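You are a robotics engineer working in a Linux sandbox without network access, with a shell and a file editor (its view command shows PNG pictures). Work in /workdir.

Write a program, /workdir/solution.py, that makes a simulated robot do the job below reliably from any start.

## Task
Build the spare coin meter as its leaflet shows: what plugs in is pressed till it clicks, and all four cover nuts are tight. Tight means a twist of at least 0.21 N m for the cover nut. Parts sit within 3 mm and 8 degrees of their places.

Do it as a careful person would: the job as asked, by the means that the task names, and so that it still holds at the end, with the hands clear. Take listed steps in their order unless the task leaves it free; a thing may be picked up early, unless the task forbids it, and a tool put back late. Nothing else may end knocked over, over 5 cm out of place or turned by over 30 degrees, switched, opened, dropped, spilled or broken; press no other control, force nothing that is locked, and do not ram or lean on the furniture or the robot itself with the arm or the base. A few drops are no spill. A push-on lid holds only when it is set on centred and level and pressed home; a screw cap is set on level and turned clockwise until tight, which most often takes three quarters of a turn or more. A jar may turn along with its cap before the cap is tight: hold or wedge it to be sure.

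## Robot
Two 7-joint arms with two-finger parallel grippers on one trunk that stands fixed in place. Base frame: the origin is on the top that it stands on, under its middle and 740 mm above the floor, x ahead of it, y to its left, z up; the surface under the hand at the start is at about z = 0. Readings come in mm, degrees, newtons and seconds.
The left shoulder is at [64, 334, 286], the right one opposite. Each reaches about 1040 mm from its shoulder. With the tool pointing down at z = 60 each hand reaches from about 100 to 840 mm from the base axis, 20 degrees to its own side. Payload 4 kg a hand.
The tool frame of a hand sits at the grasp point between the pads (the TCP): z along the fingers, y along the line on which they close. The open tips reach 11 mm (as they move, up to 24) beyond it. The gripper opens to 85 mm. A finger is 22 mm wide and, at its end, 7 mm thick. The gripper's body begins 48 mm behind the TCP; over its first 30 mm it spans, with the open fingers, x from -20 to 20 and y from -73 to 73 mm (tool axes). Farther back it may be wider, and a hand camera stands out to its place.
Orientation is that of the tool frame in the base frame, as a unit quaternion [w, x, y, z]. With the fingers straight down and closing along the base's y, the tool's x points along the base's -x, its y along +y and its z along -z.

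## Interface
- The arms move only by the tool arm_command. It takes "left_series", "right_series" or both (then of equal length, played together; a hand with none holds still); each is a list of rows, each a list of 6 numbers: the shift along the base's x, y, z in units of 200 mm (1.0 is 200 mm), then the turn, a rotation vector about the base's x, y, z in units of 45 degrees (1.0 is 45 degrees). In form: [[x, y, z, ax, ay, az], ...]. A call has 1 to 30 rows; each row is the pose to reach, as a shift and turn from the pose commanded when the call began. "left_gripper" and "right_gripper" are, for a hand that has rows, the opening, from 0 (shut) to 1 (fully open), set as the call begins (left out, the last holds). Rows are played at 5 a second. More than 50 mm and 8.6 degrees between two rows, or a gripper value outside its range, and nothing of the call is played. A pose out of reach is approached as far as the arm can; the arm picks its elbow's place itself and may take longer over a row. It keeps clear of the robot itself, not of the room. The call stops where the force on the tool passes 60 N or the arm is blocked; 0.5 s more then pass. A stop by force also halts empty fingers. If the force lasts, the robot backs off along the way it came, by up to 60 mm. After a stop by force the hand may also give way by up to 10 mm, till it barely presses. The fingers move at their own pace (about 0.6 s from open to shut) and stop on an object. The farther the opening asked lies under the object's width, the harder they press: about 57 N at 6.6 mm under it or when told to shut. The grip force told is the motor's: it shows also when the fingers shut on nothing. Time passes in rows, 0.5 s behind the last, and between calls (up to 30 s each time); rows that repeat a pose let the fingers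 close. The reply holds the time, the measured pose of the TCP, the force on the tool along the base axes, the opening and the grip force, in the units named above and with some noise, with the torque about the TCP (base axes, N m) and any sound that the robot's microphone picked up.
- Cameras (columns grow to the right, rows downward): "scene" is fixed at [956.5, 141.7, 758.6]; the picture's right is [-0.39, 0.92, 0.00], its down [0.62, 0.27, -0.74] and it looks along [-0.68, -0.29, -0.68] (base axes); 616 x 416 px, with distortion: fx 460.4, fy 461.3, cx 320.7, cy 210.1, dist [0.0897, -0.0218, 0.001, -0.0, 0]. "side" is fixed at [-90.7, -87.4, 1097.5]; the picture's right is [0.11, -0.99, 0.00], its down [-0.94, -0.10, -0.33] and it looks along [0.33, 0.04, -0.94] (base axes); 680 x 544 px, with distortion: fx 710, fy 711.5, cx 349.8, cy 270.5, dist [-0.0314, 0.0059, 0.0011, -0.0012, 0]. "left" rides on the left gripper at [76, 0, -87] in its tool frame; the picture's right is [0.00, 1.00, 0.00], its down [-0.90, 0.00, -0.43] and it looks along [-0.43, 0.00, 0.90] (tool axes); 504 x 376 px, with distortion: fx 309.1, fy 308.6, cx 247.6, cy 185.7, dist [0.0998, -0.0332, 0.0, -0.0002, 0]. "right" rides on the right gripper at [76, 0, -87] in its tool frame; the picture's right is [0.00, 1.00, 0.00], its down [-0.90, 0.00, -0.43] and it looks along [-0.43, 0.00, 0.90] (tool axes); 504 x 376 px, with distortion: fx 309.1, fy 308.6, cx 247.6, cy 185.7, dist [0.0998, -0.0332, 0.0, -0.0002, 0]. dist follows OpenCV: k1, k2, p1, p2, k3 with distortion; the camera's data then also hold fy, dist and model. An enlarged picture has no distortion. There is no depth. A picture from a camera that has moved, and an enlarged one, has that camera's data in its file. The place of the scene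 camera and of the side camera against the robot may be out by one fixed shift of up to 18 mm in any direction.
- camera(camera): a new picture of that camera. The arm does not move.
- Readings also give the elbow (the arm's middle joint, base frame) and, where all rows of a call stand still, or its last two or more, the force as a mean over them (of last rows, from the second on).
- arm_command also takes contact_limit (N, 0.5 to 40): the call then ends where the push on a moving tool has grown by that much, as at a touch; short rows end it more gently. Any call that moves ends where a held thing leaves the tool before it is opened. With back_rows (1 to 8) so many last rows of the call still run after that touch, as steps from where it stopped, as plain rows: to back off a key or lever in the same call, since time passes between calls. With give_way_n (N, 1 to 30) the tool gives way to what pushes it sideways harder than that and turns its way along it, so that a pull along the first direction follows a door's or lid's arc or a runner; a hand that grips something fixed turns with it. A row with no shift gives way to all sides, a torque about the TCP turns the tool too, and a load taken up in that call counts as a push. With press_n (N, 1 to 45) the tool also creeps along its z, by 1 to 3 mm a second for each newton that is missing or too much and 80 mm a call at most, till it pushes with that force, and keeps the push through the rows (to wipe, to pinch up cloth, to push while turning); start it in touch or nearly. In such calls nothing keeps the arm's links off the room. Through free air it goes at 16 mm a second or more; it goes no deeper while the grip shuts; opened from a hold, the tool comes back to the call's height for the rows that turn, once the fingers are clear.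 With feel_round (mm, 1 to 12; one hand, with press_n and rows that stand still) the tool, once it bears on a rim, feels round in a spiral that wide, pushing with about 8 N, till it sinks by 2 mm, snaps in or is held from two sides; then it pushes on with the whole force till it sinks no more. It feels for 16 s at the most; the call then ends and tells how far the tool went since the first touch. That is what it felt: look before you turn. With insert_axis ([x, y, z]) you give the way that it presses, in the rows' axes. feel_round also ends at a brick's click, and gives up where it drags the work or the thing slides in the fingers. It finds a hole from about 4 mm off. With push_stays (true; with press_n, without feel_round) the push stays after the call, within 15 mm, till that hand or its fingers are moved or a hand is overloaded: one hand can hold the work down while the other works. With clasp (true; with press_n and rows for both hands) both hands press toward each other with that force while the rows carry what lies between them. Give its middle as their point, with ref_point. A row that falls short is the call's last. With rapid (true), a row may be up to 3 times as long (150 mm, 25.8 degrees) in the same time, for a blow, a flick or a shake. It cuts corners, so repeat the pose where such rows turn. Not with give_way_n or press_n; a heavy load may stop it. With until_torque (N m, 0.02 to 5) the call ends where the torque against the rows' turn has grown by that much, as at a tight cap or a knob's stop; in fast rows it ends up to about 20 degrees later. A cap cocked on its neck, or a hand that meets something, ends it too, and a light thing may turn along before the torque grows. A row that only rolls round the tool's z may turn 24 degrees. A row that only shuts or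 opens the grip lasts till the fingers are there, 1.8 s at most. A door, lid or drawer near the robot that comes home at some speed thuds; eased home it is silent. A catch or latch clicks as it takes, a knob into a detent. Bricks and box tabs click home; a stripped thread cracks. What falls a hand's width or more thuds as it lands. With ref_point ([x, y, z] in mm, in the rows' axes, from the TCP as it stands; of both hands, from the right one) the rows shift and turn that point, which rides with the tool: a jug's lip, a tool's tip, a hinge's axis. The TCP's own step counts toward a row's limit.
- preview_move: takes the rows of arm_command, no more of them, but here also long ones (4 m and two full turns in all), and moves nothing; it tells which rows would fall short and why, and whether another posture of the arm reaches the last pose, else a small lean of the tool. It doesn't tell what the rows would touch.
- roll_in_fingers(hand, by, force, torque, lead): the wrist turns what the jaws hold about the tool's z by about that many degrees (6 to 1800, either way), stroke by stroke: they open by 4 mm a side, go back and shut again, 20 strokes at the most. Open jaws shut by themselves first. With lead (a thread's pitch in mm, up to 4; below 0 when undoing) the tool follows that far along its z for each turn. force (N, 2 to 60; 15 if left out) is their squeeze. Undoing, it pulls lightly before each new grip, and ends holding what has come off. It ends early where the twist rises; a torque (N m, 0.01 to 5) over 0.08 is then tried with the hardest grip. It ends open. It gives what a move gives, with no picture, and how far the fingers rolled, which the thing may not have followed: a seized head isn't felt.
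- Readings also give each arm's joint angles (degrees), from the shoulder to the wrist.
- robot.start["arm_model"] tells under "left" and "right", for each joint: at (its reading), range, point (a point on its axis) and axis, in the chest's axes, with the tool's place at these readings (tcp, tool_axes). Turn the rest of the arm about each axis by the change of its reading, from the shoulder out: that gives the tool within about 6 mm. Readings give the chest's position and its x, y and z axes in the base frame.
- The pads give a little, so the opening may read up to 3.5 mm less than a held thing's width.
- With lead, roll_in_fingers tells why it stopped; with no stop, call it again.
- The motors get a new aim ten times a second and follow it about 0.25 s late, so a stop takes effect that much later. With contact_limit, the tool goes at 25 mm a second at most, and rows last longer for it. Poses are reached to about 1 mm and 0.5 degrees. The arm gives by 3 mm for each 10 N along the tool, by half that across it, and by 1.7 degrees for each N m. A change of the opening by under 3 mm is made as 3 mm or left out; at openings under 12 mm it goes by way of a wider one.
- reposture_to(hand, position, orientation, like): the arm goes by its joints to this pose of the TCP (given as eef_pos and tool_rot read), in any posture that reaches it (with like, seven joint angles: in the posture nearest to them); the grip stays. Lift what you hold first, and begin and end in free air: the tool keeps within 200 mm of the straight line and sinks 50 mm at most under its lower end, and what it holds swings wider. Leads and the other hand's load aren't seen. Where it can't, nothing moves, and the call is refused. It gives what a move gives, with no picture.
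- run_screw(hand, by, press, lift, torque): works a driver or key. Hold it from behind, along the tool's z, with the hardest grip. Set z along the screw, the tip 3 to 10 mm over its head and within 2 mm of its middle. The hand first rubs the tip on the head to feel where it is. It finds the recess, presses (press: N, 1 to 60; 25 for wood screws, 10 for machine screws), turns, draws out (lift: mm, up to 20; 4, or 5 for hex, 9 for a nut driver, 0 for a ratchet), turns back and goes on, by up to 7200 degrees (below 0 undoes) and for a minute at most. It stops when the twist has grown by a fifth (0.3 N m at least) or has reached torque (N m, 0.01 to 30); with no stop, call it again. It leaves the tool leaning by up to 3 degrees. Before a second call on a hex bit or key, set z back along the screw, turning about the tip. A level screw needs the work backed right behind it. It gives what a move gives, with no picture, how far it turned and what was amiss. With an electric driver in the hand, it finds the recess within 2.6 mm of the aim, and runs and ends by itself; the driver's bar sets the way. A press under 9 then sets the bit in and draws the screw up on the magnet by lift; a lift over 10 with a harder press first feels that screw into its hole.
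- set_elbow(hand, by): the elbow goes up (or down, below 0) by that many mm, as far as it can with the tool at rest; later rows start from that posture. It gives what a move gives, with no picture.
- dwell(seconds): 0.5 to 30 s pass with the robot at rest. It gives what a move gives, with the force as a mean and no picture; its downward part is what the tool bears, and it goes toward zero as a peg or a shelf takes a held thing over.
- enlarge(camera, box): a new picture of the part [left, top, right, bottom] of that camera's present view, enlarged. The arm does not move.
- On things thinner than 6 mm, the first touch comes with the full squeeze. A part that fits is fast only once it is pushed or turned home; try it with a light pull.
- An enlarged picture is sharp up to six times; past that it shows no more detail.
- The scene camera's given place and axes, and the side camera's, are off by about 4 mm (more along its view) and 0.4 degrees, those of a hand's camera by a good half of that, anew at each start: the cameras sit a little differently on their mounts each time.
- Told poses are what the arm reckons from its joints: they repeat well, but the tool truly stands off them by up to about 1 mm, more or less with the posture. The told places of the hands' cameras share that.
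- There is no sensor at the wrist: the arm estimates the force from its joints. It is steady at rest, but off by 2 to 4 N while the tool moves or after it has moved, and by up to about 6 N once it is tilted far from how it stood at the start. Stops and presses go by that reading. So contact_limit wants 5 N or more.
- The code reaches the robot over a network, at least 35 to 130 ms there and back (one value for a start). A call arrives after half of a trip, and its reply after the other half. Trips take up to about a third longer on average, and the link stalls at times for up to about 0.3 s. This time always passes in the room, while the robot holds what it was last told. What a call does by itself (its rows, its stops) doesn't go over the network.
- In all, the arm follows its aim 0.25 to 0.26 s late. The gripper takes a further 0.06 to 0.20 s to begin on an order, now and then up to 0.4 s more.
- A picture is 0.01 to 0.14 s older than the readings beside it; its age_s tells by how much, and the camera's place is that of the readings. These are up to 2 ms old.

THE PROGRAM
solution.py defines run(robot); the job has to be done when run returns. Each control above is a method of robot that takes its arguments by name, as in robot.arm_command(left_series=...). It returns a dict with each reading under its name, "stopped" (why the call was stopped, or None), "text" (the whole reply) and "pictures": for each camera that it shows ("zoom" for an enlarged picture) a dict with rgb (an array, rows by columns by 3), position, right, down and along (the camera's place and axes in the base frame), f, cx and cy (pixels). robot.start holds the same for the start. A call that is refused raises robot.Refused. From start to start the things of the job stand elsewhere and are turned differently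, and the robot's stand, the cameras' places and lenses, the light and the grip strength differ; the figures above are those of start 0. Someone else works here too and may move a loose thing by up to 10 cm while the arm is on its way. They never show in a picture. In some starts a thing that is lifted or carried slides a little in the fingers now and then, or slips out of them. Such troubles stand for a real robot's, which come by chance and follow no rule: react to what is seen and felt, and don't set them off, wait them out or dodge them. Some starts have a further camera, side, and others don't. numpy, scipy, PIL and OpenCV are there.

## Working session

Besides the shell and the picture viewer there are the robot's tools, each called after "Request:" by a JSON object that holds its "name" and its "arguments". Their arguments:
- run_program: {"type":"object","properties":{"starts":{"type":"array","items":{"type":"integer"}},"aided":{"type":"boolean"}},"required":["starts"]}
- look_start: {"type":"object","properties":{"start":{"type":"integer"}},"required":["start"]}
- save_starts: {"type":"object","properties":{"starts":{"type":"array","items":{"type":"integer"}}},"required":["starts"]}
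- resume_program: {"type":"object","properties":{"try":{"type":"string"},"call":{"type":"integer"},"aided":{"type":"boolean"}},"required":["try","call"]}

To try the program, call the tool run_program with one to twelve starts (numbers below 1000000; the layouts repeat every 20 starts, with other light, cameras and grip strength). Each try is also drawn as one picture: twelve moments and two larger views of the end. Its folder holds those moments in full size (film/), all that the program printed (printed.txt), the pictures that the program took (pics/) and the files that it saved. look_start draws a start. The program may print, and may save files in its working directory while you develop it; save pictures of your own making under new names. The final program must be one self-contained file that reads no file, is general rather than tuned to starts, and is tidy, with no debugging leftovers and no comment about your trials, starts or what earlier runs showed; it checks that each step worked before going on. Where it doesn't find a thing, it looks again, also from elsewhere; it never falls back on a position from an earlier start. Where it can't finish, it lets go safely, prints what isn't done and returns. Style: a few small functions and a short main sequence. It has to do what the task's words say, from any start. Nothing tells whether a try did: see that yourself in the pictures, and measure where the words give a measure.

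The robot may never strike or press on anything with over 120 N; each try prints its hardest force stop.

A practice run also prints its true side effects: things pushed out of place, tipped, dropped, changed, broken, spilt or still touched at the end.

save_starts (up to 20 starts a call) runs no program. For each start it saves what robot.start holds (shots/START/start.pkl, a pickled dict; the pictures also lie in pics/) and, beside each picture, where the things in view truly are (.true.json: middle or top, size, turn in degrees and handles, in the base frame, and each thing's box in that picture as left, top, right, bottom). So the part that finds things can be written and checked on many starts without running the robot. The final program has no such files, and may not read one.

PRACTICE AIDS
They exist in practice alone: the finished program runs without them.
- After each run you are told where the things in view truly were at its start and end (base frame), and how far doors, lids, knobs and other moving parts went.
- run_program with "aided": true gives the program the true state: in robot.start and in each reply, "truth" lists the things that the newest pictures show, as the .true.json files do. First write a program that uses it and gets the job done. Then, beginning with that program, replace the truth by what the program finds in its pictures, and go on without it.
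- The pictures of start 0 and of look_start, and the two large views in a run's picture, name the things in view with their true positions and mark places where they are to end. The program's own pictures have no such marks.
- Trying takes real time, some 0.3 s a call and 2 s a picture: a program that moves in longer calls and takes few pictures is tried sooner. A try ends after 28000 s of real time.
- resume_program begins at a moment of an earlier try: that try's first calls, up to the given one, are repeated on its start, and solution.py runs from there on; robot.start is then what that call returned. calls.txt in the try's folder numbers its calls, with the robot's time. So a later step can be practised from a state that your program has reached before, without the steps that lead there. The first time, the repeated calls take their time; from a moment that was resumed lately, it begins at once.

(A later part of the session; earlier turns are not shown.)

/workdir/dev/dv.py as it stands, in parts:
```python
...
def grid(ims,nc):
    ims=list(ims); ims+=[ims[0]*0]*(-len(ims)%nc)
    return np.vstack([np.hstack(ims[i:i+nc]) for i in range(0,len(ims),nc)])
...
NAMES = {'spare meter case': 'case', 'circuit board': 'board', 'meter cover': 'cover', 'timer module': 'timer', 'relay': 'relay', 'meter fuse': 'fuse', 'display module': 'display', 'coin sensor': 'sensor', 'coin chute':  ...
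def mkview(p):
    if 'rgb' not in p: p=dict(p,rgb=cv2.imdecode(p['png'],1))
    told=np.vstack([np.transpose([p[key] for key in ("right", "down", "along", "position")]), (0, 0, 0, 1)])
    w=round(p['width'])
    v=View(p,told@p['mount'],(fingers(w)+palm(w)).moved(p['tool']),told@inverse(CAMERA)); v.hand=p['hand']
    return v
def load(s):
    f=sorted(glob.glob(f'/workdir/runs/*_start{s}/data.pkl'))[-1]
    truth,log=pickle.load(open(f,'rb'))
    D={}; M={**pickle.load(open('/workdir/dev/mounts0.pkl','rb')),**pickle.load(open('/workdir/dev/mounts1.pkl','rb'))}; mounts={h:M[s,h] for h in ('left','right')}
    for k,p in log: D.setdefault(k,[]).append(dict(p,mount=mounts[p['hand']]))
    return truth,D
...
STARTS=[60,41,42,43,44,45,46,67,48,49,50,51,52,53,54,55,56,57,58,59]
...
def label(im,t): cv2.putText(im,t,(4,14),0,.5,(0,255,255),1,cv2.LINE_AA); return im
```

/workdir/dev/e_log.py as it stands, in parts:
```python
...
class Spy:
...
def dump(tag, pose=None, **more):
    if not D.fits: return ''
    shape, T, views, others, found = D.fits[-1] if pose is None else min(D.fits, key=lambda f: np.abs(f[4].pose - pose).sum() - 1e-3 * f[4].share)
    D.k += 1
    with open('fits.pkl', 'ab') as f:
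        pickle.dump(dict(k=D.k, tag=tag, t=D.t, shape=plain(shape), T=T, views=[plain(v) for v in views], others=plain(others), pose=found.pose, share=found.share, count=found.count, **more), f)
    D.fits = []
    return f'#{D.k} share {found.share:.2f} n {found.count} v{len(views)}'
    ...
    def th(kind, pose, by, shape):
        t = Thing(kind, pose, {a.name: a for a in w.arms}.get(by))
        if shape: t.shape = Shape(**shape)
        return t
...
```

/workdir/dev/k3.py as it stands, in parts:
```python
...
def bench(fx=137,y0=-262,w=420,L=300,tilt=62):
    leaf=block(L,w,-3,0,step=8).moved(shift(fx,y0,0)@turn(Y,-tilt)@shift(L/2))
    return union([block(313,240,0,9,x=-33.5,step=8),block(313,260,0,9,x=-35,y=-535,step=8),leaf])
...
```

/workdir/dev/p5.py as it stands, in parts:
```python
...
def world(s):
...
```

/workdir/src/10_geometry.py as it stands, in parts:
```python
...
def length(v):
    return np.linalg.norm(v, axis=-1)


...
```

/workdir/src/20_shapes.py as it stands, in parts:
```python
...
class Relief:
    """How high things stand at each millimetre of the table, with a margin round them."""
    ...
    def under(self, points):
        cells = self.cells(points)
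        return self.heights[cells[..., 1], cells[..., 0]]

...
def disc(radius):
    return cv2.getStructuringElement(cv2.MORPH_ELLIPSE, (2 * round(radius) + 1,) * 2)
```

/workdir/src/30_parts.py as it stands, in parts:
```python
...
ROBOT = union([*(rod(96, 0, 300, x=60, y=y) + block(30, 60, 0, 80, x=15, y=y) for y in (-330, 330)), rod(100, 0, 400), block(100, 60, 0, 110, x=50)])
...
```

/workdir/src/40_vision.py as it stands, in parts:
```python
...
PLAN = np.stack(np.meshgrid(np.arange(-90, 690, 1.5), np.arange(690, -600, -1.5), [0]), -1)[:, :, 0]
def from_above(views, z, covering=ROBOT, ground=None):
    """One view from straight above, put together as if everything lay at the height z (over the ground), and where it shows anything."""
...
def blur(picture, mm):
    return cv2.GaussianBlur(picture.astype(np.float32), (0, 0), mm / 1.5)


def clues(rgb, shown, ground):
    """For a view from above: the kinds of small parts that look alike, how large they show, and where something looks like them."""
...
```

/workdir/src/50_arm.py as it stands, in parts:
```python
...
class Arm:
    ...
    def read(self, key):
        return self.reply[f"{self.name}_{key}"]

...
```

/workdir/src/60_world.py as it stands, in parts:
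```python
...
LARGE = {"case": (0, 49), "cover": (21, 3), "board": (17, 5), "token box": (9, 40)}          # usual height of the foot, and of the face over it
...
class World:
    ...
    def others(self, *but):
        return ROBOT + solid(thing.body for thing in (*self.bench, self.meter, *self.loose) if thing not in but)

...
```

```bash
cd /workdir && cat src/80*.py; cat dev/e_log.py dev/e_opt.py dev/mkstate.py
```

```text
# ---------------------------------------------------------------- the work

ATTEMPTS = 12                                   # how often a part is picked up, or looked for, before giving up


def confirm(world, arm, part):
    """Makes sure from just over a part that it is still there. Gives the small shift that it shows."""
    views, others = [arm.picture(part.middle, part.shape.span + 40)], world.others(part)
    T = capture(part.shape, part.pose, views, others, (6, 6, 0), 1)
    found = fit(part.shape, T, views, others, (2, 1.2, 0.8), (30, 30, 5, 0, 0, 100))
    distance, degrees = mismatch(found.pose, part.pose)
    if found.share < 0.33 or distance > 4 or degrees > 6:
        raise Trouble(f"the {part.kind} does not lie as it did")
    return found.pose @ inverse(part.pose)


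def check_hold(arm):
    """Measures how the part sits in the fingers."""
    shape, T = arm.held.shape, inverse(arm.grip)
    views = [arm.picture(carry(arm.tool @ T, shape.middle), shape.span + 20).from_tool()]
    pinch = shift(z=18)
    slips = [np.eye(4), *(pinch @ turn(Y, a) @ inverse(pinch) for a in (-12, 12))]
    fits = [fit(shape, capture(shape, slip @ T, views, Shape(), (4, 0, 6), 0.8), views, Shape(), (2, 1.2, 0.8, 0.5), (60, 0.5, 60, 1, 60, 3))
            for slip in slips]
    found = max(fits, key=lambda f: f.share - mismatch(f.pose, T)[1] / 200)
    if found.share < 0.25:
        raise Trouble(f"the {arm.held.kind} does not show as it should in the fingers")
    arm.grip = inverse(found.pose)


def pick(world, part, plan):
    arm, T = plan.arm, plan.pose @ plan.grip
    world.make_way(arm)
    arm.travel(T @ shift(z=-45), plan.opening, [T])
    correction = confirm(world, arm, part)
    part.pose, T = correction @ plan.pose, correction @ T
    arm.glide(T @ shift(z=-30), T)
    arm.move([arm.tool], 0)
    if abs(arm.read("width") - plan.width) > 4.5:
        arm.let_go(plan.opening)
        raise Trouble(f"the fingers did not close on the {part.kind}")
    off = (inverse(T) @ arm.tool)[:3, 3] * (1, 0, 1)
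    arm.held, arm.grip, part.seen_by = part, plan.grip @ shift(*off), None
    arm.rise(70)
    check_hold(arm)


def set_down(plan):
    """Stands the held part on the table, where it can best be taken anew."""
    arm, values = plan.arm, np.minimum(plan.values, 200)
    for _ in range(4):
        cost, k, opening = plan.best(plan.places, values, STEEPEST + 4)
        if arm.held and cost < np.inf:
            with contextlib.suppress(Trouble):
                arm.travel(shift(z=30) @ plan.places[k] @ arm.grip, onward=[plan.places[k] @ arm.grip])
                with contextlib.suppress(Trouble):
                    check_hold(arm)
                arm.glide(shift(z=4) @ plan.places[k] @ arm.grip)
                break
            values[length(plan.places[:, :3, 3] - plan.places[k, :3, 3]) < 30] = np.inf
    if arm.held:
        arm.press(8, 6)
        arm.let_go(opening)


def sight(world, arm, step, views):
    """Takes one more view of the seat, and corrects where the meter stands by the edges round the seat."""
    meter, radius = world.meter, SHAPES[step.kind].span / 2 + 30
    views.append(arm.picture(carry(meter.pose, np.array(step.seat)), 2 * radius))
    if arm.held:
        views[-1].blind += solid([arm.held.shape.moved(views[-1].tool @ inverse(arm.grip))])
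    shape, others = meter.shape.detail(step.seat, radius), world.others(meter, arm.held)
    T = capture(shape, meter.pose, views, others, (6, 6, 0), 1)
    found = fit(shape, T, views, others, (2, 1.2, 0.8), (1e4, 1e4, 1e3, 0, 0, 5))
    if found.share < 0.3:
        meter.seen_by = None
        raise Trouble(f"the seat of the {step.kind} is not where it was")
    meter.pose = found.pose


def sight_seat(world, arm, step, seat, grip):
    """Measures a seat from beside and from just over it, with the tool turned as it will be there."""
    views = []
    for back, height in ((60, 90), (0, step.entry + 5)):
        T = world.meter.pose @ seat @ grip
        arm.travel(shift(z=height) @ T @ shift(x=-back), onward=[T])
        sight(world, arm, step, views)


def press(world, arm, step, seat, feel):
    """Lines the held part up over its seat and presses it down. Gives how many mm it stays too high."""
    goal = world.meter.pose @ seat
    check_hold(arm)
    arm.settle(shift(z=step.entry + 4) @ goal @ arm.grip)
    arm.press(step.push, feel=feel)
    arm.ease()
    if step.clicks and "snap" not in arm.heard:
        check_hold(arm)
    return (arm.tool @ inverse(arm.grip) - goal)[2, 3]


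def push_home(arm, part):
    """Presses on the top of a part that stands in its socket with the shut fingers, harder and harder till it clicks."""
    top = np.append(part.middle[:2], part.body.corners()[..., 2].max())
    arm.move([arm.tool], 0)
    arm.settle(at(swing(arm.tool[:3, 2], -Z) @ arm.tool, top + Z * (tip_depth(0) + 5)))
    arm.press(45)
    for _ in range(8):
        if "snap" not in arm.heard and arm.read("contact_force")[2] < 54:
            arm.play([shift(z=-2) @ arm.tool])
    arm.ease()
    arm.rise(15)
    return "snap" in arm.heard


def tighten(arm):
    """Runs the nut that stands on its stud down. Tells whether it is tight."""
    top, arm.held = arm.tool[2, 3], None
    for _ in range(6):
        arm.take(arm.robot.roll_in_fingers(hand=arm.name, by=1800, torque=0.35, lead=1.0))
        if "hold nothing" in arm.reply["text"] or "rose to the torque" in arm.reply["text"]:
            break
    return "rose to the torque" in arm.reply["text"] and top - arm.tool[2, 3] > 7


def insert(world, arm, step, seat, opening):
    """Brings the held part home in its seat. Tells whether it is."""
    if step.kind == "cover":
        arm.travel(shift(z=step.entry + 5) @ world.meter.pose @ seat @ arm.grip)
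    else:
        sight_seat(world, arm, step, seat, arm.grip)
    arm.heard = ""
    for feel in (0, 3, 5):
        proud = press(world, arm, step, seat, feel)
        if step.kind == "nut":
            return tighten(arm)
        if "snap" in arm.heard if step.clicks else proud < 2.5:
            return True
        if step.clicks and proud < step.entry - 2:
            part = arm.held
            arm.let_go(opening)
            return push_home(arm, part)
        arm.rise(step.entry + 5 - proud)
    return False


def prepare(world, step):
    """Chooses the step's part and a plan for it, and has the arm that is to move it measure the part and the meter."""
    parts = [thing for thing in world.loose if thing.kind == step.kind]
    if not parts:
        raise Lost(f"no {step.kind} was found")
    part = min(parts, key=lambda thing: length(thing.middle - world.meter.middle))
    arm = part.seen_by or world.arm_near(part.middle)
    for _ in range(3):
        if part.seen_by is not arm:
            world.examine(part, arm)
        plan = Plan(world, part, step)
        arm = plan.arm
        if plan.cost == np.inf:
            raise Lost(f"there is no way to take hold of the {step.kind}")
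        if part.seen_by is arm:
            break
    if world.meter.seen_by is not arm:
        world.examine(world.meter, arm)
    return part, plan


def handle(world, step):
    """Takes the step's part to its seat, or to a place on the way there. Tells whether it is home."""
    part, plan = prepare(world, step)
    arm = plan.arm
    if step.kind == "cover":
        sight_seat(world, arm, step, plan.seats[0], plan.grip)
    try:
        pick(world, part, plan)
        cost, k, opening = plan.best(world.meter.pose @ plan.seats, 0, 12)
        if cost < np.inf and insert(world, arm, step, plan.seats[k], opening):
            arm.let_go(opening)
            world.loose.remove(part)
            world.meter.shape += part.shape.moved(plan.seats[k])
            return True
    finally:
        part.seen_by = None
        if arm.held:
            set_down(plan)


def carry_out(robot, world, step):
    """Tells whether the step could be done."""
    for _ in range(ATTEMPTS):
        try:
            if not world.known:
                world.survey()
            if handle(world, step):
                return True
        except (Trouble, robot.Refused) as trouble:
            print(f"{step.kind}: {trouble}")
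            world.known &= not isinstance(trouble, Lost)


def run(robot):
    world = World(robot)
    while world.steps and carry_out(robot, world, world.steps[0]):
        world.steps.pop(0)
    for arm in world.arms:
        with contextlib.suppress(Trouble, robot.Refused):
            arm.park()
    if world.steps:
        print("Not done:", ", ".join(step.kind for step in world.steps))


# ================= development hooks
import pickle, time, traceback, os
np.set_printoptions(precision=1, suppress=True, linewidth=200)
NAMES = {'spare meter case': 'case', 'circuit board': 'board', 'meter cover': 'cover', 'timer module': 'timer', 'relay': 'relay', 'meter fuse': 'fuse', 'display module': 'display', 'coin sensor': 'sensor', 'coin chute': 'chute', 'token box': 'token box', 'cover nut': 'nut', 'coin mouthpiece': 'mouthpiece', 'start button cap': 'cap'}
class D: t = 0; n = 0; calls = 0; fits = []; truth = {}; world = None; t0 = time.time(); first = None; k = 0
def say(*a): print(f'[{D.t:6.0f} c{D.calls} r{time.time() - D.t0:.0f}]', *a, flush=True)
class Spy:
    def __init__(self, robot): self._r = robot; self.start = robot.start; self.Refused = robot.Refused; self.note(robot.start)
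    def complete(self):
        r = self._r
        if 'right_eef_pos' not in self.start: self.start = r.dwell(seconds=0.5)
        self.start = dict(self.start, pictures={h: (self.start.get('pictures') or {}).get(h) or r.camera(camera=h)['pictures'][h] for h in ('left', 'right')})
        return self
    def note(self, r):
        D.t = r.get('time_s', D.t)
        seen = {}
        for x in r.get('truth') or []:
            if x['name'] in NAMES: seen.setdefault(NAMES[x['name']], []).append(x)
        D.truth.update(seen)
    def __getattr__(self, name):
        f = getattr(self._r, name)
        def g(**k):
            D.calls += 1
            try: r = f(**k)
            except self.Refused as e:
                say('   REFUSED', name, e); raise
            self.note(r)
            if name in ('arm_command', 'roll_in_fingers', 'reposture_to'):
                h = k.get('hand') or ('left' if 'left_series' in k else 'right')
                extra = [l[:260] for l in r['text'].split('\n') if not l.startswith(('left_', 'right_', 'chest', 'time_s', 'truth')) and l.strip()]
                extra = [l for l in extra if 'joints allow' not in l]
                opts = {a: b for a, b in k.items() if a in ('press_n', 'feel_round', 'by')}
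                if extra or opts or name != 'arm_command' or k.get(h + '_gripper') == 0:
                    say('   ', name[:4], h[0], opts or '', np.array(r[h + '_eef_pos']), 'F', r[h + '_contact_force'], 'w', r[h + '_width'], r[h + '_grasp_force'], extra)
            return r
        return g
def terr(kind, T):
    c = carry(T, SHAPES[kind].middle)
    if kind not in D.truth: return ''
    x = min(D.truth[kind], key=lambda x: length(c - x['centre']))
    return f"err {c - x['centre']} tilt {angle(T[:3, 2], Z):.0f}/{x['tilt']} yaw {heading(T[:3, 0]):.1f}/{x['yaw']}"
def plain(o):
    if isinstance(o, Shape): return dict(frames=o.frames, sizes=o.sizes, edges=o.edges.astype('f4'), kinds=o.kinds.astype('f4'))
    if isinstance(o, View): return dict(jpg=cv2.imencode('.jpg', o.rgb, [1, 96])[1], f=o.f, cx=o.centre[0], cy=o.centre[1], pose=o.pose, tool=o.tool, blind=plain(o.blind))
def dump(tag, pose=None, **more):
    if not D.fits: return ''
    shape, T, views, others, found = D.fits[-1] if pose is None else min(D.fits, key=lambda f: np.abs(f[4].pose - pose).sum() - 1e-3 * f[4].share)
    D.k += 1
    with open('fits.pkl', 'ab') as f:
        pickle.dump(dict(k=D.k, tag=tag, t=D.t, shape=plain(shape), T=T, views=[plain(v) for v in views], others=plain(others), pose=found.pose, share=found.share, count=found.count, **more), f)
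    D.fits = []
    return f'#{D.k} share {found.share:.2f} n {found.count} v{len(views)}'
_fit = fit
def fit(shape, T, views, others, *a):
    found = _fit(shape, T, views, others, *a); D.fits.append((shape, T, list(views), others, found)); return found
def change(A, B): return f'{(B - A)[:3, 3]} {rotation_vector(B @ inverse(A))}'
def hook(owner, name):
    def deco(w):
        f = getattr(owner, name) if owner else globals()[name]
        def g(*a, **k): return w(f, *a, **k)
        setattr(owner, name, g) if owner else globals().__setitem__(name, g)
    return deco
@hook(Arm, 'calibrate')
def _(f, arm):
    f(arm); say('calibrate', arm.name, arm.mount[:3, 3], dump('calib'))
@hook(World, 'find_large')
def _(f, w, thing, views):
    D.fits = []; f(w, thing, views); say('large', thing.kind, thing.middle, terr(thing.kind, thing.pose), dump('large ' + thing.kind, thing.pose))
@hook(World, 'identify')
def _(f, w, kinds, foot):
    D.fits = []; n = len(w.loose); f(w, kinds, foot)
    if len(w.loose) > n: t = w.loose[-1]; say('identify', t.kind, t.middle, f'tilt {angle(t.pose[:3, 2], Z):.0f}', terr(t.kind, t.pose), dump('identify ' + t.kind, t.pose, foot=foot))
    else: say('identify NOTHING', kinds, foot, dump('nothing', max(D.fits, key=lambda f: f[4].share)[4].pose, foot=foot) if D.fits else 'no views')
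@hook(World, 'examine')
def _(f, w, thing, arm):
    D.fits = []; T = thing.pose
    try: f(w, thing, arm)
    finally: say('examine', thing.kind, arm.name, change(T, thing.pose), terr(thing.kind, thing.pose), dump('examine ' + thing.kind, thing.pose, before=T))
@hook(None, 'confirm')
def _(f, w, arm, part):
    D.fits = []
    try: return f(w, arm, part)
    finally: say('confirm', part.kind, change(part.pose, D.fits[-1][4].pose) if D.fits else '', dump('confirm ' + part.kind, before=part.pose))
@hook(None, 'check_hold')
def _(f, arm):
    D.fits = []; G = arm.grip
    try: return f(arm)
    finally: say('hold', change(inverse(G), inverse(arm.grip)), terr(arm.held.kind, arm.tool @ inverse(arm.grip)), dump('hold ' + arm.held.kind, inverse(arm.grip), before=inverse(G)))
@hook(None, 'sight')
def _(f, w, arm, step, views):
    D.fits = []; T = w.meter.pose
    try: return f(w, arm, step, views)
    finally: say('sight', change(T @ shift(*step.seat), w.meter.pose @ shift(*step.seat)), dump('sight ' + step.kind, before=T))
@hook(None, 'pick')
def _(f, w, part, plan):
    T = plan.pose @ plan.grip
    say('PICK', part.kind, plan.arm.name, T[:3, 3], f'lean {angle(T[:3, 2], -Z):.0f} cost {plan.cost:.1f} width {plan.width} opening {plan.opening:.0f} strain {plan.arm.strain(T):.1f}')
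    return f(w, part, plan)
@hook(None, 'press')
def _(f, w, arm, step, seat, *o):
    r = f(w, arm, step, seat, *o); say('PRESS', step.kind, f'proud {r:.1f}', change(w.meter.pose @ seat, arm.tool @ inverse(arm.grip)), arm.heard); return r
@hook(Arm, 'settle')
def _(f, arm, T, tries=4):
    f(arm, T, tries)
    if tries > 1 or mismatch(arm.tool, T)[0] > 3: say('    settled', change(T, arm.tool), arm.read('joint angles'))
@hook(Arm, 'let_go')
def _(f, arm, opening):
    p = arm.held; T = arm.tool; f(arm, opening); say('LET GO', f'opening {opening:.0f} lean {angle(T[:3, 2], -Z):.0f}', (p.kind, p.middle) if p else '')
def freeze(w):
    th = lambda t: (t.kind, t.pose, t.seen_by and t.seen_by.name, plain(t.shape) if t.kind == 'case' else None)
    return dict(calls=D.calls, known=w.known, steps=len(w.steps), meter=th(w.meter), bench=list(map(th, w.bench)), loose=list(map(th, w.loose)), arms=[(a.mount, a.offsets, a.out_of_reach) for a in w.arms])
def thaw(w, s):
    def th(kind, pose, by, shape):
        t = Thing(kind, pose, {a.name: a for a in w.arms}.get(by))
        if shape: t.shape = Shape(**shape)
        return t
    w.known, w.steps, w.meter, w.bench, w.loose = s['known'], STEPS[len(STEPS) - s['steps']:], th(*s['meter']), [th(*x) for x in s['bench']], [th(*x) for x in s['loose']]
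    for a, x in zip(w.arms, s['arms']):
        a.mount, a.offsets, a.out_of_reach = x; a.room = Relief(ROBOT + w.bench[-1].body, 15, CEILING)
    D.calls = s['calls']
@hook(None, 'handle')
def _(f, w, step):
    with open('states.pkl', 'ab') as fo: pickle.dump(freeze(w), fo)
    say('=====', step.kind, len(STEPS) - len(w.steps))
    if len(STEPS) - len(w.steps) >= globals().get('STOP', 99) or D.t > globals().get('LIMIT', 5000): raise KeyboardInterrupt
    return f(w, step)
@hook(World, '__init__')
def _(f, w, robot):
    f(w, robot); D.world = w
    if 'STATE' in globals(): thaw(w, STATE)
_run = run
def run(robot):
    try: _run(Spy(robot).complete())
    except KeyboardInterrupt: say('stopped early')
    say('END')

# usage: mkstate.py RUN index_or_call  -> writes dev/e_opt.py with STATE; prints call
import sys,pickle,base64
run=sys.argv[1]; S=[]
with open(f'/workdir/runs/{run}/states.pkl','rb') as f:
    try:
        while 1: S.append(pickle.load(f))
    except EOFError: pass
if len(sys.argv)<3: print([(s['calls'],15-s['steps']) for s in S]); sys.exit()
s=[s for s in S if s['calls']==int(sys.argv[2])][0]
import zlib
open('/workdir/dev/e_opt.py','w').write(f"import base64,zlib\nSTATE=pickle.loads(zlib.decompress(base64.b64decode({base64.b64encode(zlib.compress(pickle.dumps(s)))!r})))\n"+'\n'.join(sys.argv[3:])+'\n')
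```

```bash
cd /workdir && ls runs | tail -8 && ls dev && grep -n -E "=====|roll|PRESS nut" runs/024_start1/printed.txt | cut -c1-420 | head -70
```

```text
019_start1
019_start3
020_start1
021_start1
022_start1
023_start1
024_start1
024_start3
big0.pkl
big1.pkl
bundle.py
c1.py
c2.py
dv.py
e_d2.py
e_data.py
e_geo.py
e_lib.py
e_log.py
e_m1.py
e_m2.py
e_m3.py
e_opt.py
e_q.py
e_t.py
e_x1.py
f1.py
f2.py
f3.py
g1.py
g2.pkl
g2.py
g2m.py
g3.pkl
g3.py
g4.pkl
g4.py
g5.pkl
g5.py
g5m.py
grip.py
h1.pkl
h1.py
h1m.py
id0.pkl
id1.pkl
k1.py
k10.py
k11.py
k12.py
k13.py
k14.py
k15.py
k16.py
k17.py
k18.py
k19.py
k2.py
k20.py
k3.py
k4.py
k5.py
k6.py
k7.py
k8.py
k9.py
lib0.py
m.png
m2.png
mkstate.py
mont.py
motion0.py
mounts0.pkl
mounts1.pkl
p1.py
p2.py
p3.py
p4.py
p5.py
p6.py
p7.py
par.sh
plan0.pkl
plan1.pkl
pr.sh
q1.py
q2.py
sf.py
showdata.py
showgeo.py
showlog.py
str0.pkl
str1.pkl
tab.py
tab2.py
world0.pkl
world1.pkl
20:[   337 c247 r366] ===== board 0
35:[   397 c298 r448] ===== timer 1
48:[   431 c325 r507] ===== relay 2
61:[   463 c352 r561] ===== display 3
69:[   491 c370 r591] ===== display 3
78:[   540 c400 r641] ===== display 3
92:[   589 c439 r703] ===== fuse 4
100:[   619 c457 r734] ===== fuse 4
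115:[   872 c648 r987] ===== fuse 4
124:[   917 c678 r1038] ===== fuse 4
138:[   966 c717 r1115] ===== sensor 5
163:[  1046 c763 r1286] ===== sensor 5
172:[  1083 c793 r1335] ===== sensor 5
186:[  1129 c833 r1392] ===== chute 6
199:[  1164 c860 r1439] ===== token box 7
213:[  1207 c899 r1491] ===== cover 8
227:[  1274 c956 r1559] ===== nut 9
239:[  1342 c1008 r1623] PRESS nut proud 4.9 [-0.5  0.9  4.9] [ 1.7 -0.2 -0.1] 
240:[  1405 c1009 r1724]     roll r {'by': 1800} [220.3 195.6  83.2] F [-0.4, 1.4, 1.1] w 42.4 0.0 ['fingers rolled: 910.0', 'strokes: 6']
241:[  1465 c1010 r1835]     roll r {'by': 1800} [219.8 196.2  80.4] F [0.4, 1.3, 0.1] w 41.6 0.1 ['fingers rolled: 720.0', 'strokes: 5']
242:[  1519 c1011 r1932]     roll r {'by': 1800} [220.4 195.4  78.8] F [-1.2, 0.4, 1.3] w 40.3 0.1 ['fingers rolled: 502.0', 'strokes: 5', 'stopped: the twist at the wrist rose to the torque asked for']
244:[  1522 c1013 r1935] ===== nut 10
255:[  1562 c1049 r1985] PRESS nut proud 5.7 [0.  0.8 5.7] [ 0.6 -1.3  0.7] 
256:[  1624 c1050 r2107]     roll r {'by': 1800} [413.4 190.8  82.9] F [1.8, 0.9, 1.7] w 41.6 0.0 ['fingers rolled: 900.0', 'strokes: 6']
257:[  1696 c1051 r2241]     roll r {'by': 1800} [413.3 190.3  79.6] F [0.0, 3.2, 1.5] w 41.6 0.0 ['fingers rolled: 900.0', 'strokes: 6']
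258:[  1738 c1052 r2329]     roll r {'by': 1800} [414.  191.   78.4] F [0.9, 2.6, 2.2] w 40.3 0.1 ['fingers rolled: 350.0', 'strokes: 4', 'stopped: the twist at the wrist rose to the torque asked for']
260:[  1741 c1054 r2331] ===== nut 11
269:[  1792 c1088 r2385] ===== nut 11
277:[  1819 c1106 r2418] ===== nut 11
288:[  1859 c1142 r2470] PRESS nut proud 7.2 [-0.4 -0.6  7.2] [ 0.1  0.1 -0.2] 
289:[  1923 c1143 r2623]     roll l {'by': 1800} [215.5  22.1  83.1] F [0.3, 0.6, -0.1] w 40.3 0.0 ['fingers rolled: 950.0', 'strokes: 6']
290:[  1995 c1144 r2773]     roll l {'by': 1800} [215.3  22.1  81.4] F [0.7, 0.8, 0.9] w 40.7 0.1 ['fingers rolled: 900.0', 'strokes: 6']
291:[  2034 c1145 r2854]     roll l {'by': 1800} [215.2  22.4  80.7] F [3.2, 0.0, 0.4] w 40.3 0.0 ['fingers rolled: 322.0', 'strokes: 4', 'stopped: the twist at the wrist rose to the torque asked for']
292:[  2034 c1145 r2854] ===== nut 11
304:[  2089 c1186 r2923] ===== nut 11
316:[  2147 c1235 r2998] PRESS nut proud 15.4 [-0.   0.1 15.4] [ 0.1 -0.1  0. ] 
317:[  2210 c1236 r3117]     roll l {'by': 1800} [219.3  21.7  94.5] F [2.0, -0.9, 0.5] w 41.2 0.1 ['fingers rolled: 950.0', 'strokes: 6']
318:[  2282 c1237 r3245]     roll l {'by': 1800} [222.   24.4  93.6] F [1.6, 0.3, 0.2] w 40.7 0.0 ['fingers rolled: 900.0', 'strokes: 6']
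319:[  2354 c1238 r3387]     roll l {'by': 1800} [221.7  24.6  93.1] F [0.4, 0.7, 0.8] w 40.3 0.2 ['fingers rolled: 900.0', 'strokes: 6']
320:[  2426 c1239 r3504]     roll l {'by': 1800} [223.8  24.7  93.2] F [1.4, 0.3, -0.3] w 40.3 0.0 ['fingers rolled: 900.0', 'strokes: 6']
321:[  2497 c1240 r3623]     roll l {'by': 1800} [223.7  23.9  93.5] F [1.3, -0.6, 1.4] w 40.7 0.1 ['fingers rolled: 890.0', 'strokes: 6']
322:[  2569 c1241 r3733]     roll l {'by': 1800} [226.2  24.8  93.6] F [0.9, 0.6, 0.5] w 40.7 0.0 ['fingers rolled: 900.0', 'strokes: 6']
323:[  2569 c1241 r3733] ===== nut 11
336:[  2821 c1445 r3996] ===== nut 11
345:[  2994 c1589 r4180] ===== nut 11
357:[  3226 c1773 r4432] ===== nut 11
369:[  3440 c1955 r4638] ===== nut 11
381:[  3667 c2141 r4864] ===== nut 11
393:[  3874 c2321 r5075] ===== nut 11
```

```bash
cd /workdir && cat dev/dv.py dev/p1.py dev/q1.py dev/sf.py dev/par.sh dev/p5.py
```

```text
import sys,glob,pickle,time
for f in sorted(glob.glob('/workdir/src/*.py')):
    exec(compile(open(f).read(),f,'exec'))
np.set_printoptions(precision=2,suppress=True,linewidth=160)
def draw(view,shape,T,others=None,sc=1,col=(255,0,255),im=None):
    if im is None: im=cv2.resize((255*(view.rgb[:,:,::-1]/255.)**0.7).astype('u1'),None,fx=sc,fy=sc,interpolation=cv2.INTER_CUBIC)
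    e=visible_edges(shape,T,view,others or Shape())
    p,t,_=e.moved(T).outline(view.eye)
    for u in view.project(p)[0]:
        u=(u+.5)*sc-.5
        cv2.circle(im,(int(round(u[0]*8)),int(round(u[1]*8))),8,col,-1,cv2.LINE_AA,3)
    return im
def grid(ims,nc):
    ims=list(ims); ims+=[ims[0]*0]*(-len(ims)%nc)
    return np.vstack([np.hstack(ims[i:i+nc]) for i in range(0,len(ims),nc)])
def rect(view,T,z,xr,yr,s,g=10):
    U,V=np.meshgrid(np.arange(xr[0],xr[1],1/s),np.arange(yr[1],yr[0],-1/s))
    px=view.project(carry(T,np.stack([U,V,U*0+z],-1)))[0].astype('f4')
    im=cv2.remap(view.rgb,px,None,cv2.INTER_CUBIC)
    im=(255*(im/255.)**0.7).astype('u1')[:,:,::-1].copy()
    ov=im.copy()
    for u in range(int(np.ceil(xr[0]/g)*g),int(xr[1]),g): cv2.line(ov,(int((u-xr[0])*s),0),(int((u-xr[0])*s),5000),(0,255,255),1)
    for v in range(int(np.ceil(yr[0]/g)*g),int(yr[1]),g): cv2.line(ov,(0,int((yr[1]-v)*s)),(5000,int((yr[1]-v)*s)),(0,255,255),1)
    im=cv2.addWeighted(im,.75,ov,.25,0)
    for u in range(int(np.ceil(xr[0]/g/2)*g*2),int(xr[1]),2*g): cv2.putText(im,str(u),(int((u-xr[0])*s),12),0,.4,(0,0,255))
    for v in range(int(np.ceil(yr[0]/g/2)*g*2),int(yr[1]),2*g): cv2.putText(im,str(v),(0,int((yr[1]-v)*s)),0,.4,(0,0,255))
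    return im
def fixed(p):
    K=np.array([[p['f'],0,p['cx']],[0,p['fy'],p['cy']],[0,0,1]]); K2=K.copy(); K2[1,1]=p['f']
    q=dict(p); q['rgb']=cv2.undistort(p['rgb'],K,p['dist'],None,K2)
    return View(q,np.eye(4),Shape())
NAMES = {'spare meter case': 'case', 'circuit board': 'board', 'meter cover': 'cover', 'timer module': 'timer', 'relay': 'relay', 'meter fuse': 'fuse', 'display module': 'display', 'coin sensor': 'sensor', 'coin chute': 'chute', 'token box': 'token box', 'cover nut': 'nut', 'coin mouthpiece': 'mouthpiece', 'start button cap': 'cap'}
def mkview(p):
    if 'rgb' not in p: p=dict(p,rgb=cv2.imdecode(p['png'],1))
    told=np.vstack([np.transpose([p[key] for key in ("right", "down", "along", "position")]), (0, 0, 0, 1)])
    w=round(p['width'])
    v=View(p,told@p['mount'],(fingers(w)+palm(w)).moved(p['tool']),told@inverse(CAMERA)); v.hand=p['hand']
    return v
def load(s):
    f=sorted(glob.glob(f'/workdir/runs/*_start{s}/data.pkl'))[-1]
    truth,log=pickle.load(open(f,'rb'))
    D={}; M={**pickle.load(open('/workdir/dev/mounts0.pkl','rb')),**pickle.load(open('/workdir/dev/mounts1.pkl','rb'))}; mounts={h:M[s,h] for h in ('left','right')}
    for k,p in log: D.setdefault(k,[]).append(dict(p,mount=mounts[p['hand']]))
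    return truth,D
def bgr(v,g=0.7): return (255*(v.rgb[:,:,::-1]/255.)**g).astype('u1')
STARTS=[60,41,42,43,44,45,46,67,48,49,50,51,52,53,54,55,56,57,58,59]
def unplain(o):
    if 'jpg' in o: return View(dict(o,rgb=cv2.imdecode(o['jpg'],1)),o['pose'],Shape(**o['blind']),o['tool'])
    return Shape(**{k:np.asarray(v,float) for k,v in o.items()})
def fits(run,pick=lambda r:True):
    out=[]
    with open(f'/workdir/runs/{run}/fits.pkl','rb') as f:
        try:
            while 1:
                r=pickle.load(f)
                if pick(r): out.append(dict(r,run=run,shape=unplain(r['shape']),others=unplain(r['others']),views=[unplain(v) for v in r['views']]))
        except (EOFError,pickle.UnpicklingError): pass
    return out
def label(im,t): cv2.putText(im,t,(4,14),0,.5,(0,255,255),1,cv2.LINE_AA); return im
# offline survey with stored views
exec(open('/workdir/dev/dv.py').read())
class R: start={'pictures':{'left':None,'right':None}}
res={}
for s in STARTS[int(sys.argv[1])::2]:
    t,D=load(s); t0=time.time()
    w=World(R()); V=[mkview(p) for p in D['survey']]
    w.sweep=lambda arm:[v for v in V if v.hand==arm.name]
    keys=[k for k in D if isinstance(k,tuple) and k[0] not in LARGE]; log=[]
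    def cu(arm,target,size,others):
        k=min(keys,key=lambda k:length(np.array(k[1:3])-target[:2])); d=length(np.array(k[1:3])-target[:2])
        if d>22: log.append(f'false{target[:2].round()}'); return []
        if d>14: log.append(f'{k[0]} off {d:.0f}')
        V=[mkview(p) for p in D[k]]
        if len(V)<2: log.append(f'{k[0]} views {len(V)}')
        return V
    w.close_up=cu
    w.survey()
    for th in w.loose+[w.meter]:
        x=min((x for x in t if NAMES[x['name']]==th.kind),key=lambda x:length(th.middle-x['centre']))
        e=length(th.middle-x['centre']); tl=angle(th.pose[:3,2],Z)
        if e>5 or abs(tl-x['tilt'])>6: log.append(f'BAD {th.kind} {e:.0f} {tl:.0f}/{x["tilt"]}')
    print(s%20,dict(w.missing()),log,round(time.time()-t0),flush=True)
    res[s]=([(b.kind,b.pose) for b in w.bench],w.meter.pose,[(b.kind,b.pose,b.seen_by and b.seen_by.name) for b in w.loose],t)
pickle.dump(res,open(f'/workdir/dev/world{sys.argv[1]}.pkl','wb'))
exec(open('/workdir/dev/dv.py').read())
def holds(run):
    out=[]; last=None
    for r in fits(run,lambda r:r['tag'].split()[0] in('hold','confirm')):
        if r['tag'].startswith('confirm'): last=None; continue
        v=r['views'][0]; w=round(2*abs(v.blind.frames[0,1,3])-7); v.blind=fingers(w)+palm(w)
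        r['first']=last is None; r['kind']=r['tag'][5:]; r['shape']=SHAPES[r['kind']]
        r['T0']=r['before'] if last is None else last
        last=r['T0']; out.append(r)
    return out
if __name__=='__main__':
    H=holds('024_start1')+holds('024_start3'); ims=[]
    for r in H:
        f=fit(r['shape'],r['T0'],r['views'],Shape(),(1.5,1,.7,.5),(300,5,300,1,100,30))
        print(r['run'][-2:],r['k'],r['kind'],r['first'],(f.pose-r['T0'])[:3,3],rotation_vector(f.pose@inverse(r['T0'])),round(f.share,2),f.count)
        if r['first']:
            ims.append(label(draw(r['views'][0],r['shape'],f.pose),f"{r['k']} {r['kind']} {f.share:.2f}"))
    cv2.imwrite('/workdir/dev/m.png',grid([ims[i] for i in (0,3,5,6,8,9,12,13,14,15,16,17)],4))
# sf.py RUN k k k ... : overlays (magenta = result, green = before)
exec(open('/workdir/dev/dv.py').read())
ks=[int(k) for k in sys.argv[2:]]; ims=[]
for r in fits(sys.argv[1],lambda r:r['k'] in ks):
    for v in r['views'][-3:]:
        im=draw(v,r['shape'],r['pose'],r['others'])
        if 'before' in r: draw(v,r['shape'],r['before'],r['others'],col=(0,255,0),im=im)
        ims.append(label(cv2.resize(im,(504,376)),f"{r['k']} {r['tag']} {r['share']:.2f}"))
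cv2.imwrite('/workdir/dev/m.png',grid(ims,min(3,len(ims))))
#!/bin/bash
export OMP_NUM_THREADS=1 OPENBLAS_NUM_THREADS=1
f=$1; shift
python3 $f 0 "$@" > /tmp/a.txt 2>&1 & python3 $f 1 "$@" > /tmp/b.txt 2>&1; wait; cat /tmp/a.txt /tmp/b.txt
# offline planner
exec(open('/workdir/dev/dv.py').read())
W={**pickle.load(open('/workdir/dev/world0.pkl','rb')),**pickle.load(open('/workdir/dev/world1.pkl','rb'))}
class R: start={'pictures':{'left':None,'right':None}}
def world(s):
    bench,meter,loose,t=W[s]; w=World(R()); arms={a.name:a for a in w.arms}
    w.bench=[Thing(*b) for b in bench]; w.meter.pose=meter; w.loose=[Thing(k,T,arms.get(n)) for k,T,n in loose]
    for x in t:
        k=NAMES[x['name']]
        if w.missing()[k] and min(length(th.middle-x['centre']) for th in w.loose)>10:
            w.loose.append(Thing(k,shift(*x['centre'])@turn(Z,x['yaw'])@shift(*-SHAPES[k].middle)))
    for th in w.loose:
        if th.kind in('mouthpiece','cap') and th.pose[2,2]<-.5:
            b=shift(*HOLDS[th.kind][0]); th.pose=th.pose@b@turn(X,180)@inverse(b)
    return w
if __name__=='__main__':
  for s in STARTS[int(sys.argv[1])::2][:int(sys.argv[2])]:
    w=world(s); line=f'{s%20}:'; tt=[]
    for step in STEPS:
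        part=min((th for th in w.loose if th.kind==step.kind),key=lambda th:length(th.middle-w.meter.middle)); line+=' '+step.kind[:3]
        for k in range(5):
            t0=time.time(); p=Plan(w,part,step); tt.append(time.time()-t0)
            if p.cost==np.inf: line+=' !!NOGRIP'; break
            a=p.arm; a.grip=p.grip; T=p.pose@p.grip
            line+=f' {a.name[0].upper()}{angle(T[:3,2],-Z):.0f}'+(f'[{p.opening-p.width:.0f}]' if p.opening-p.width<12 else '')+(f'(s{a.strain(T):.0f})' if a.strain(T)>2.5 else '')
            c,k,o=p.best(w.meter.pose@p.seats,0,12)
            if c<np.inf:
                line+=(f'>[{o-p.width:.0f}]' if o-p.width<12 else '')+(f'>(c{c:.0f})' if c>5 else ''); break
            c,k,o=p.best(p.places,np.minimum(p.values,200),62); part.pose=p.places[k]; part.seen_by=a
            line+=f'>{angle((part.pose@p.grip)[:3,2],-Z):.0f}'
        w.loose.remove(part); w.meter.shape+=part.shape.moved(shift(*step.seat))
    print(line,np.round([np.mean(tt),max(tt)],1),flush=True)
```

```bash
cd /workdir && cat > dev/r1.py <<'EOF'
exec(open('/workdir/dev/p5.py').read().split("if __name__")[0])
# cache composites for cue work
out={}
for s in STARTS[int(sys.argv[1])::2]:
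    t,D=load(s); w=world(s); V=[mkview(p) for p in D['survey']]
    w.loose=[th for th in w.loose if th.kind in LARGE]
    relief=Relief(w.others(),0); plan,shown=from_above(V,10,ROBOT+w.bench[-1].body,relief)
    out[s]=(plan.rgb,shown,relief.under(PLAN),w.within(PLAN,140,560),t)
pickle.dump(out,open(f'/workdir/dev/comp{sys.argv[1]}.pkl','wb'))
EOF
time dev/par.sh dev/r1.py
cat > dev/r2.py <<'EOF'
exec(open('/workdir/dev/dv.py').read())
C={**pickle.load(open('/workdir/dev/comp0.pkl','rb')),**pickle.load(open('/workdir/dev/comp1.pkl','rb'))}
ims=[]
for s in (41,43,52,55):
    rgb,shown,ground,within,t=C[s]
    ims.append(np.rot90((255*(rgb[:,:,::-1]/255.)**.7).astype('u1')).copy())
cv2.imwrite('/workdir/dev/m.png',grid(ims,2))
EOF
python3 dev/r2.py
```

```text
real	0m14.334s
user	0m25.185s
sys	0m2.178s
```

View /workdir/dev/m.png

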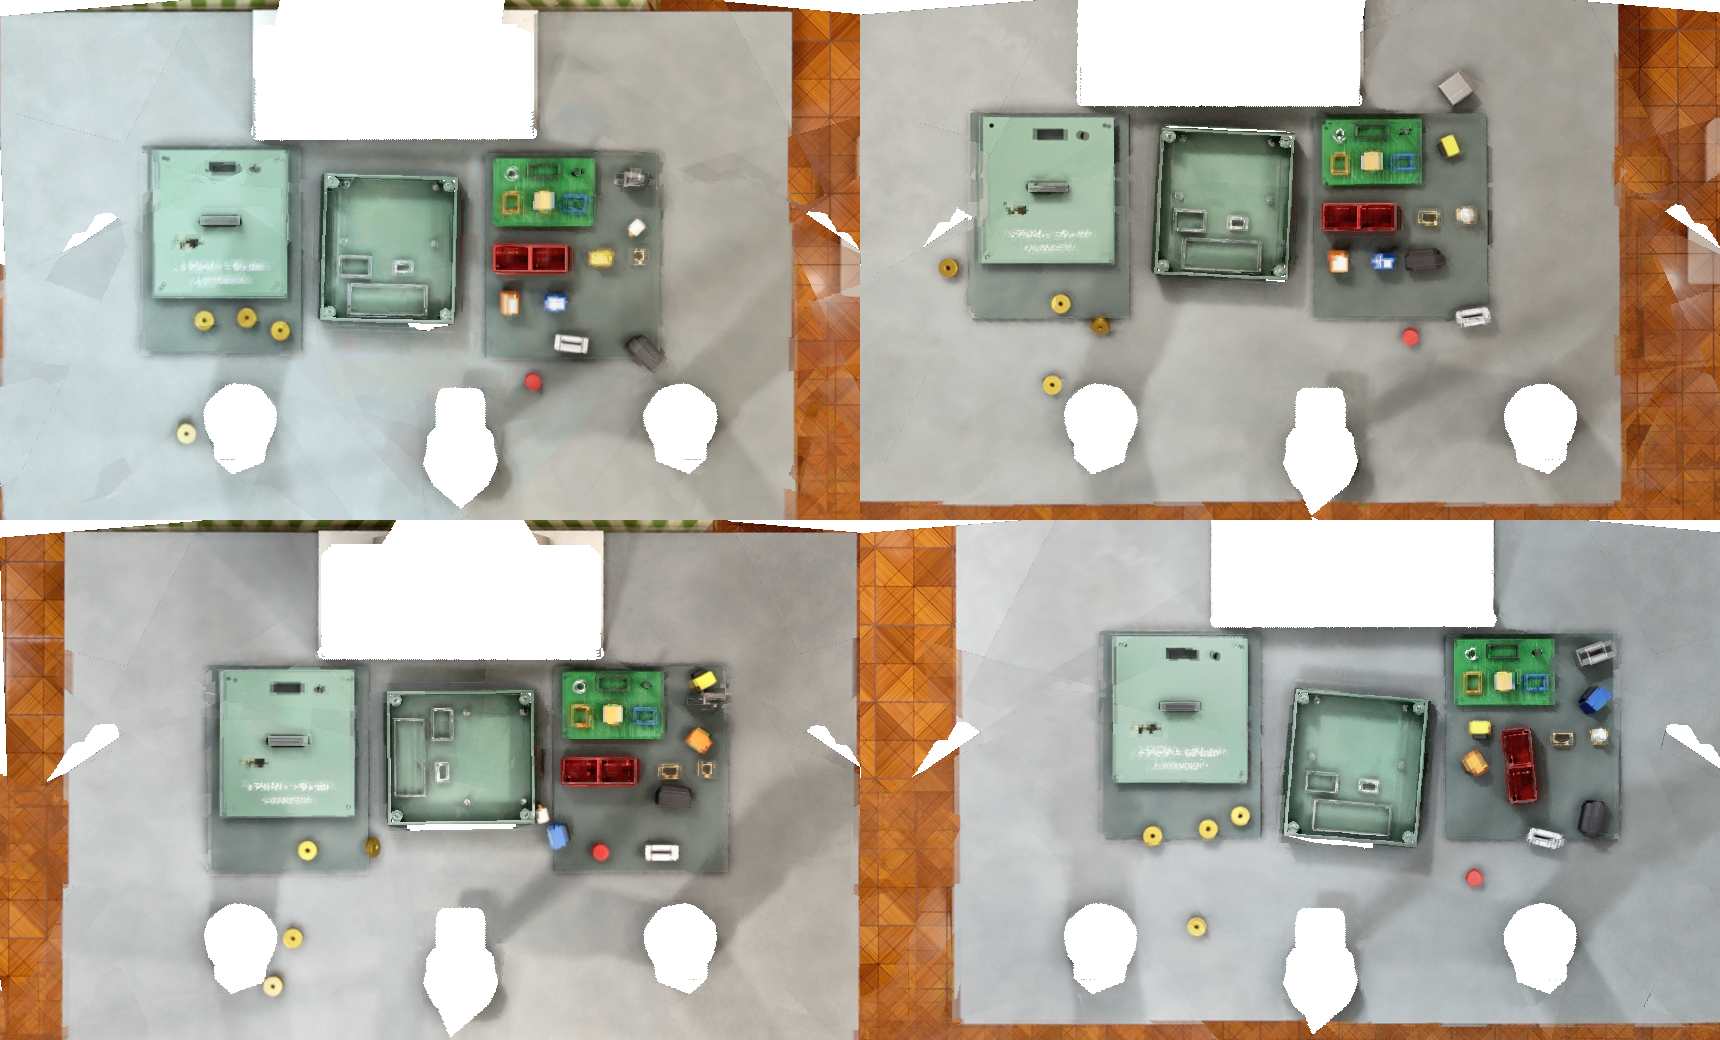

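```bash
cd /workdir && cat > dev/r3.py <<'EOF'
exec(open('/workdir/dev/dv.py').read())
C={**pickle.load(open('/workdir/dev/comp0.pkl','rb')),**pickle.load(open('/workdir/dev/comp1.pkl','rb'))}
ims=[];fl=[]
print({(s%20,x['name'],tuple(np.round(x['centre']))) for s in C for x in C[s][4] if x['name'] not in NAMES and 'leaf' not in x['name'] and 'mat' not in x['name']})
def patch(rgb,peak,txt):
    p=cv2.getRectSubPix((255*(rgb[:,:,::-1]/255.)**.7).astype('u1'),(50,50),(float(peak[1]),float(peak[0])))
    return label(cv2.resize(p,(150,150),interpolation=cv2.INTER_CUBIC),txt)
for s in STARTS:
    rgb,shown,ground,within,t=C[s]; line=f'{s%20}:'
    likely = shown * within * (PLAN[..., 0] > -50) * np.where(cv2.dilate(ground, disc(3)) > 12, 0.35, 1)
    taken=np.zeros_like(shown)
    for kinds,size,looks in clues(rgb,shown,ground):
        todo=[x for x in t if NAMES.get(x['name']) in kinds]; tried=np.zeros_like(shown); false=0
        while todo and false<12:
            spots=looks*likely*~taken; sc=(blur(spots,size)-blur(spots,3*size))*~tried
            peak=np.unravel_index(np.argmax(sc),sc.shape); tried|=length(PLAN-PLAN[peak])<16
            hit=[x for x in todo if length(PLAN[peak][:2]-x['centre'][:2])<20]
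            if hit:
                todo.remove(hit[0]); taken|=length(PLAN[...,:2]-hit[0]['centre'][:2])<max(hit[0]['size'])/2+8
                if kinds==('fuse',): ims.append(patch(rgb,peak,f'{s%20} {sc[peak]:.2f} f{false}'))
            else:
                false+=1; fl.append(patch(rgb,peak,f'{s%20} {kinds[0][:3]} {sc[peak]:.2f}'))
        if false: line+=f' {kinds[0]} {false}'
    print(line)
cv2.imwrite('/workdir/dev/m.png',np.vstack([grid(ims,10),grid(fl[:40],10)]))
EOF
python3 dev/r3.py
```

```text
set()
0:
1:
2:
3: chute 1
4:
5:
6:
7:
8:
9:
10:
11:
12: chute 4
13: display 1
14:
15:
16:
17: display 1
18:
19: display 1
```

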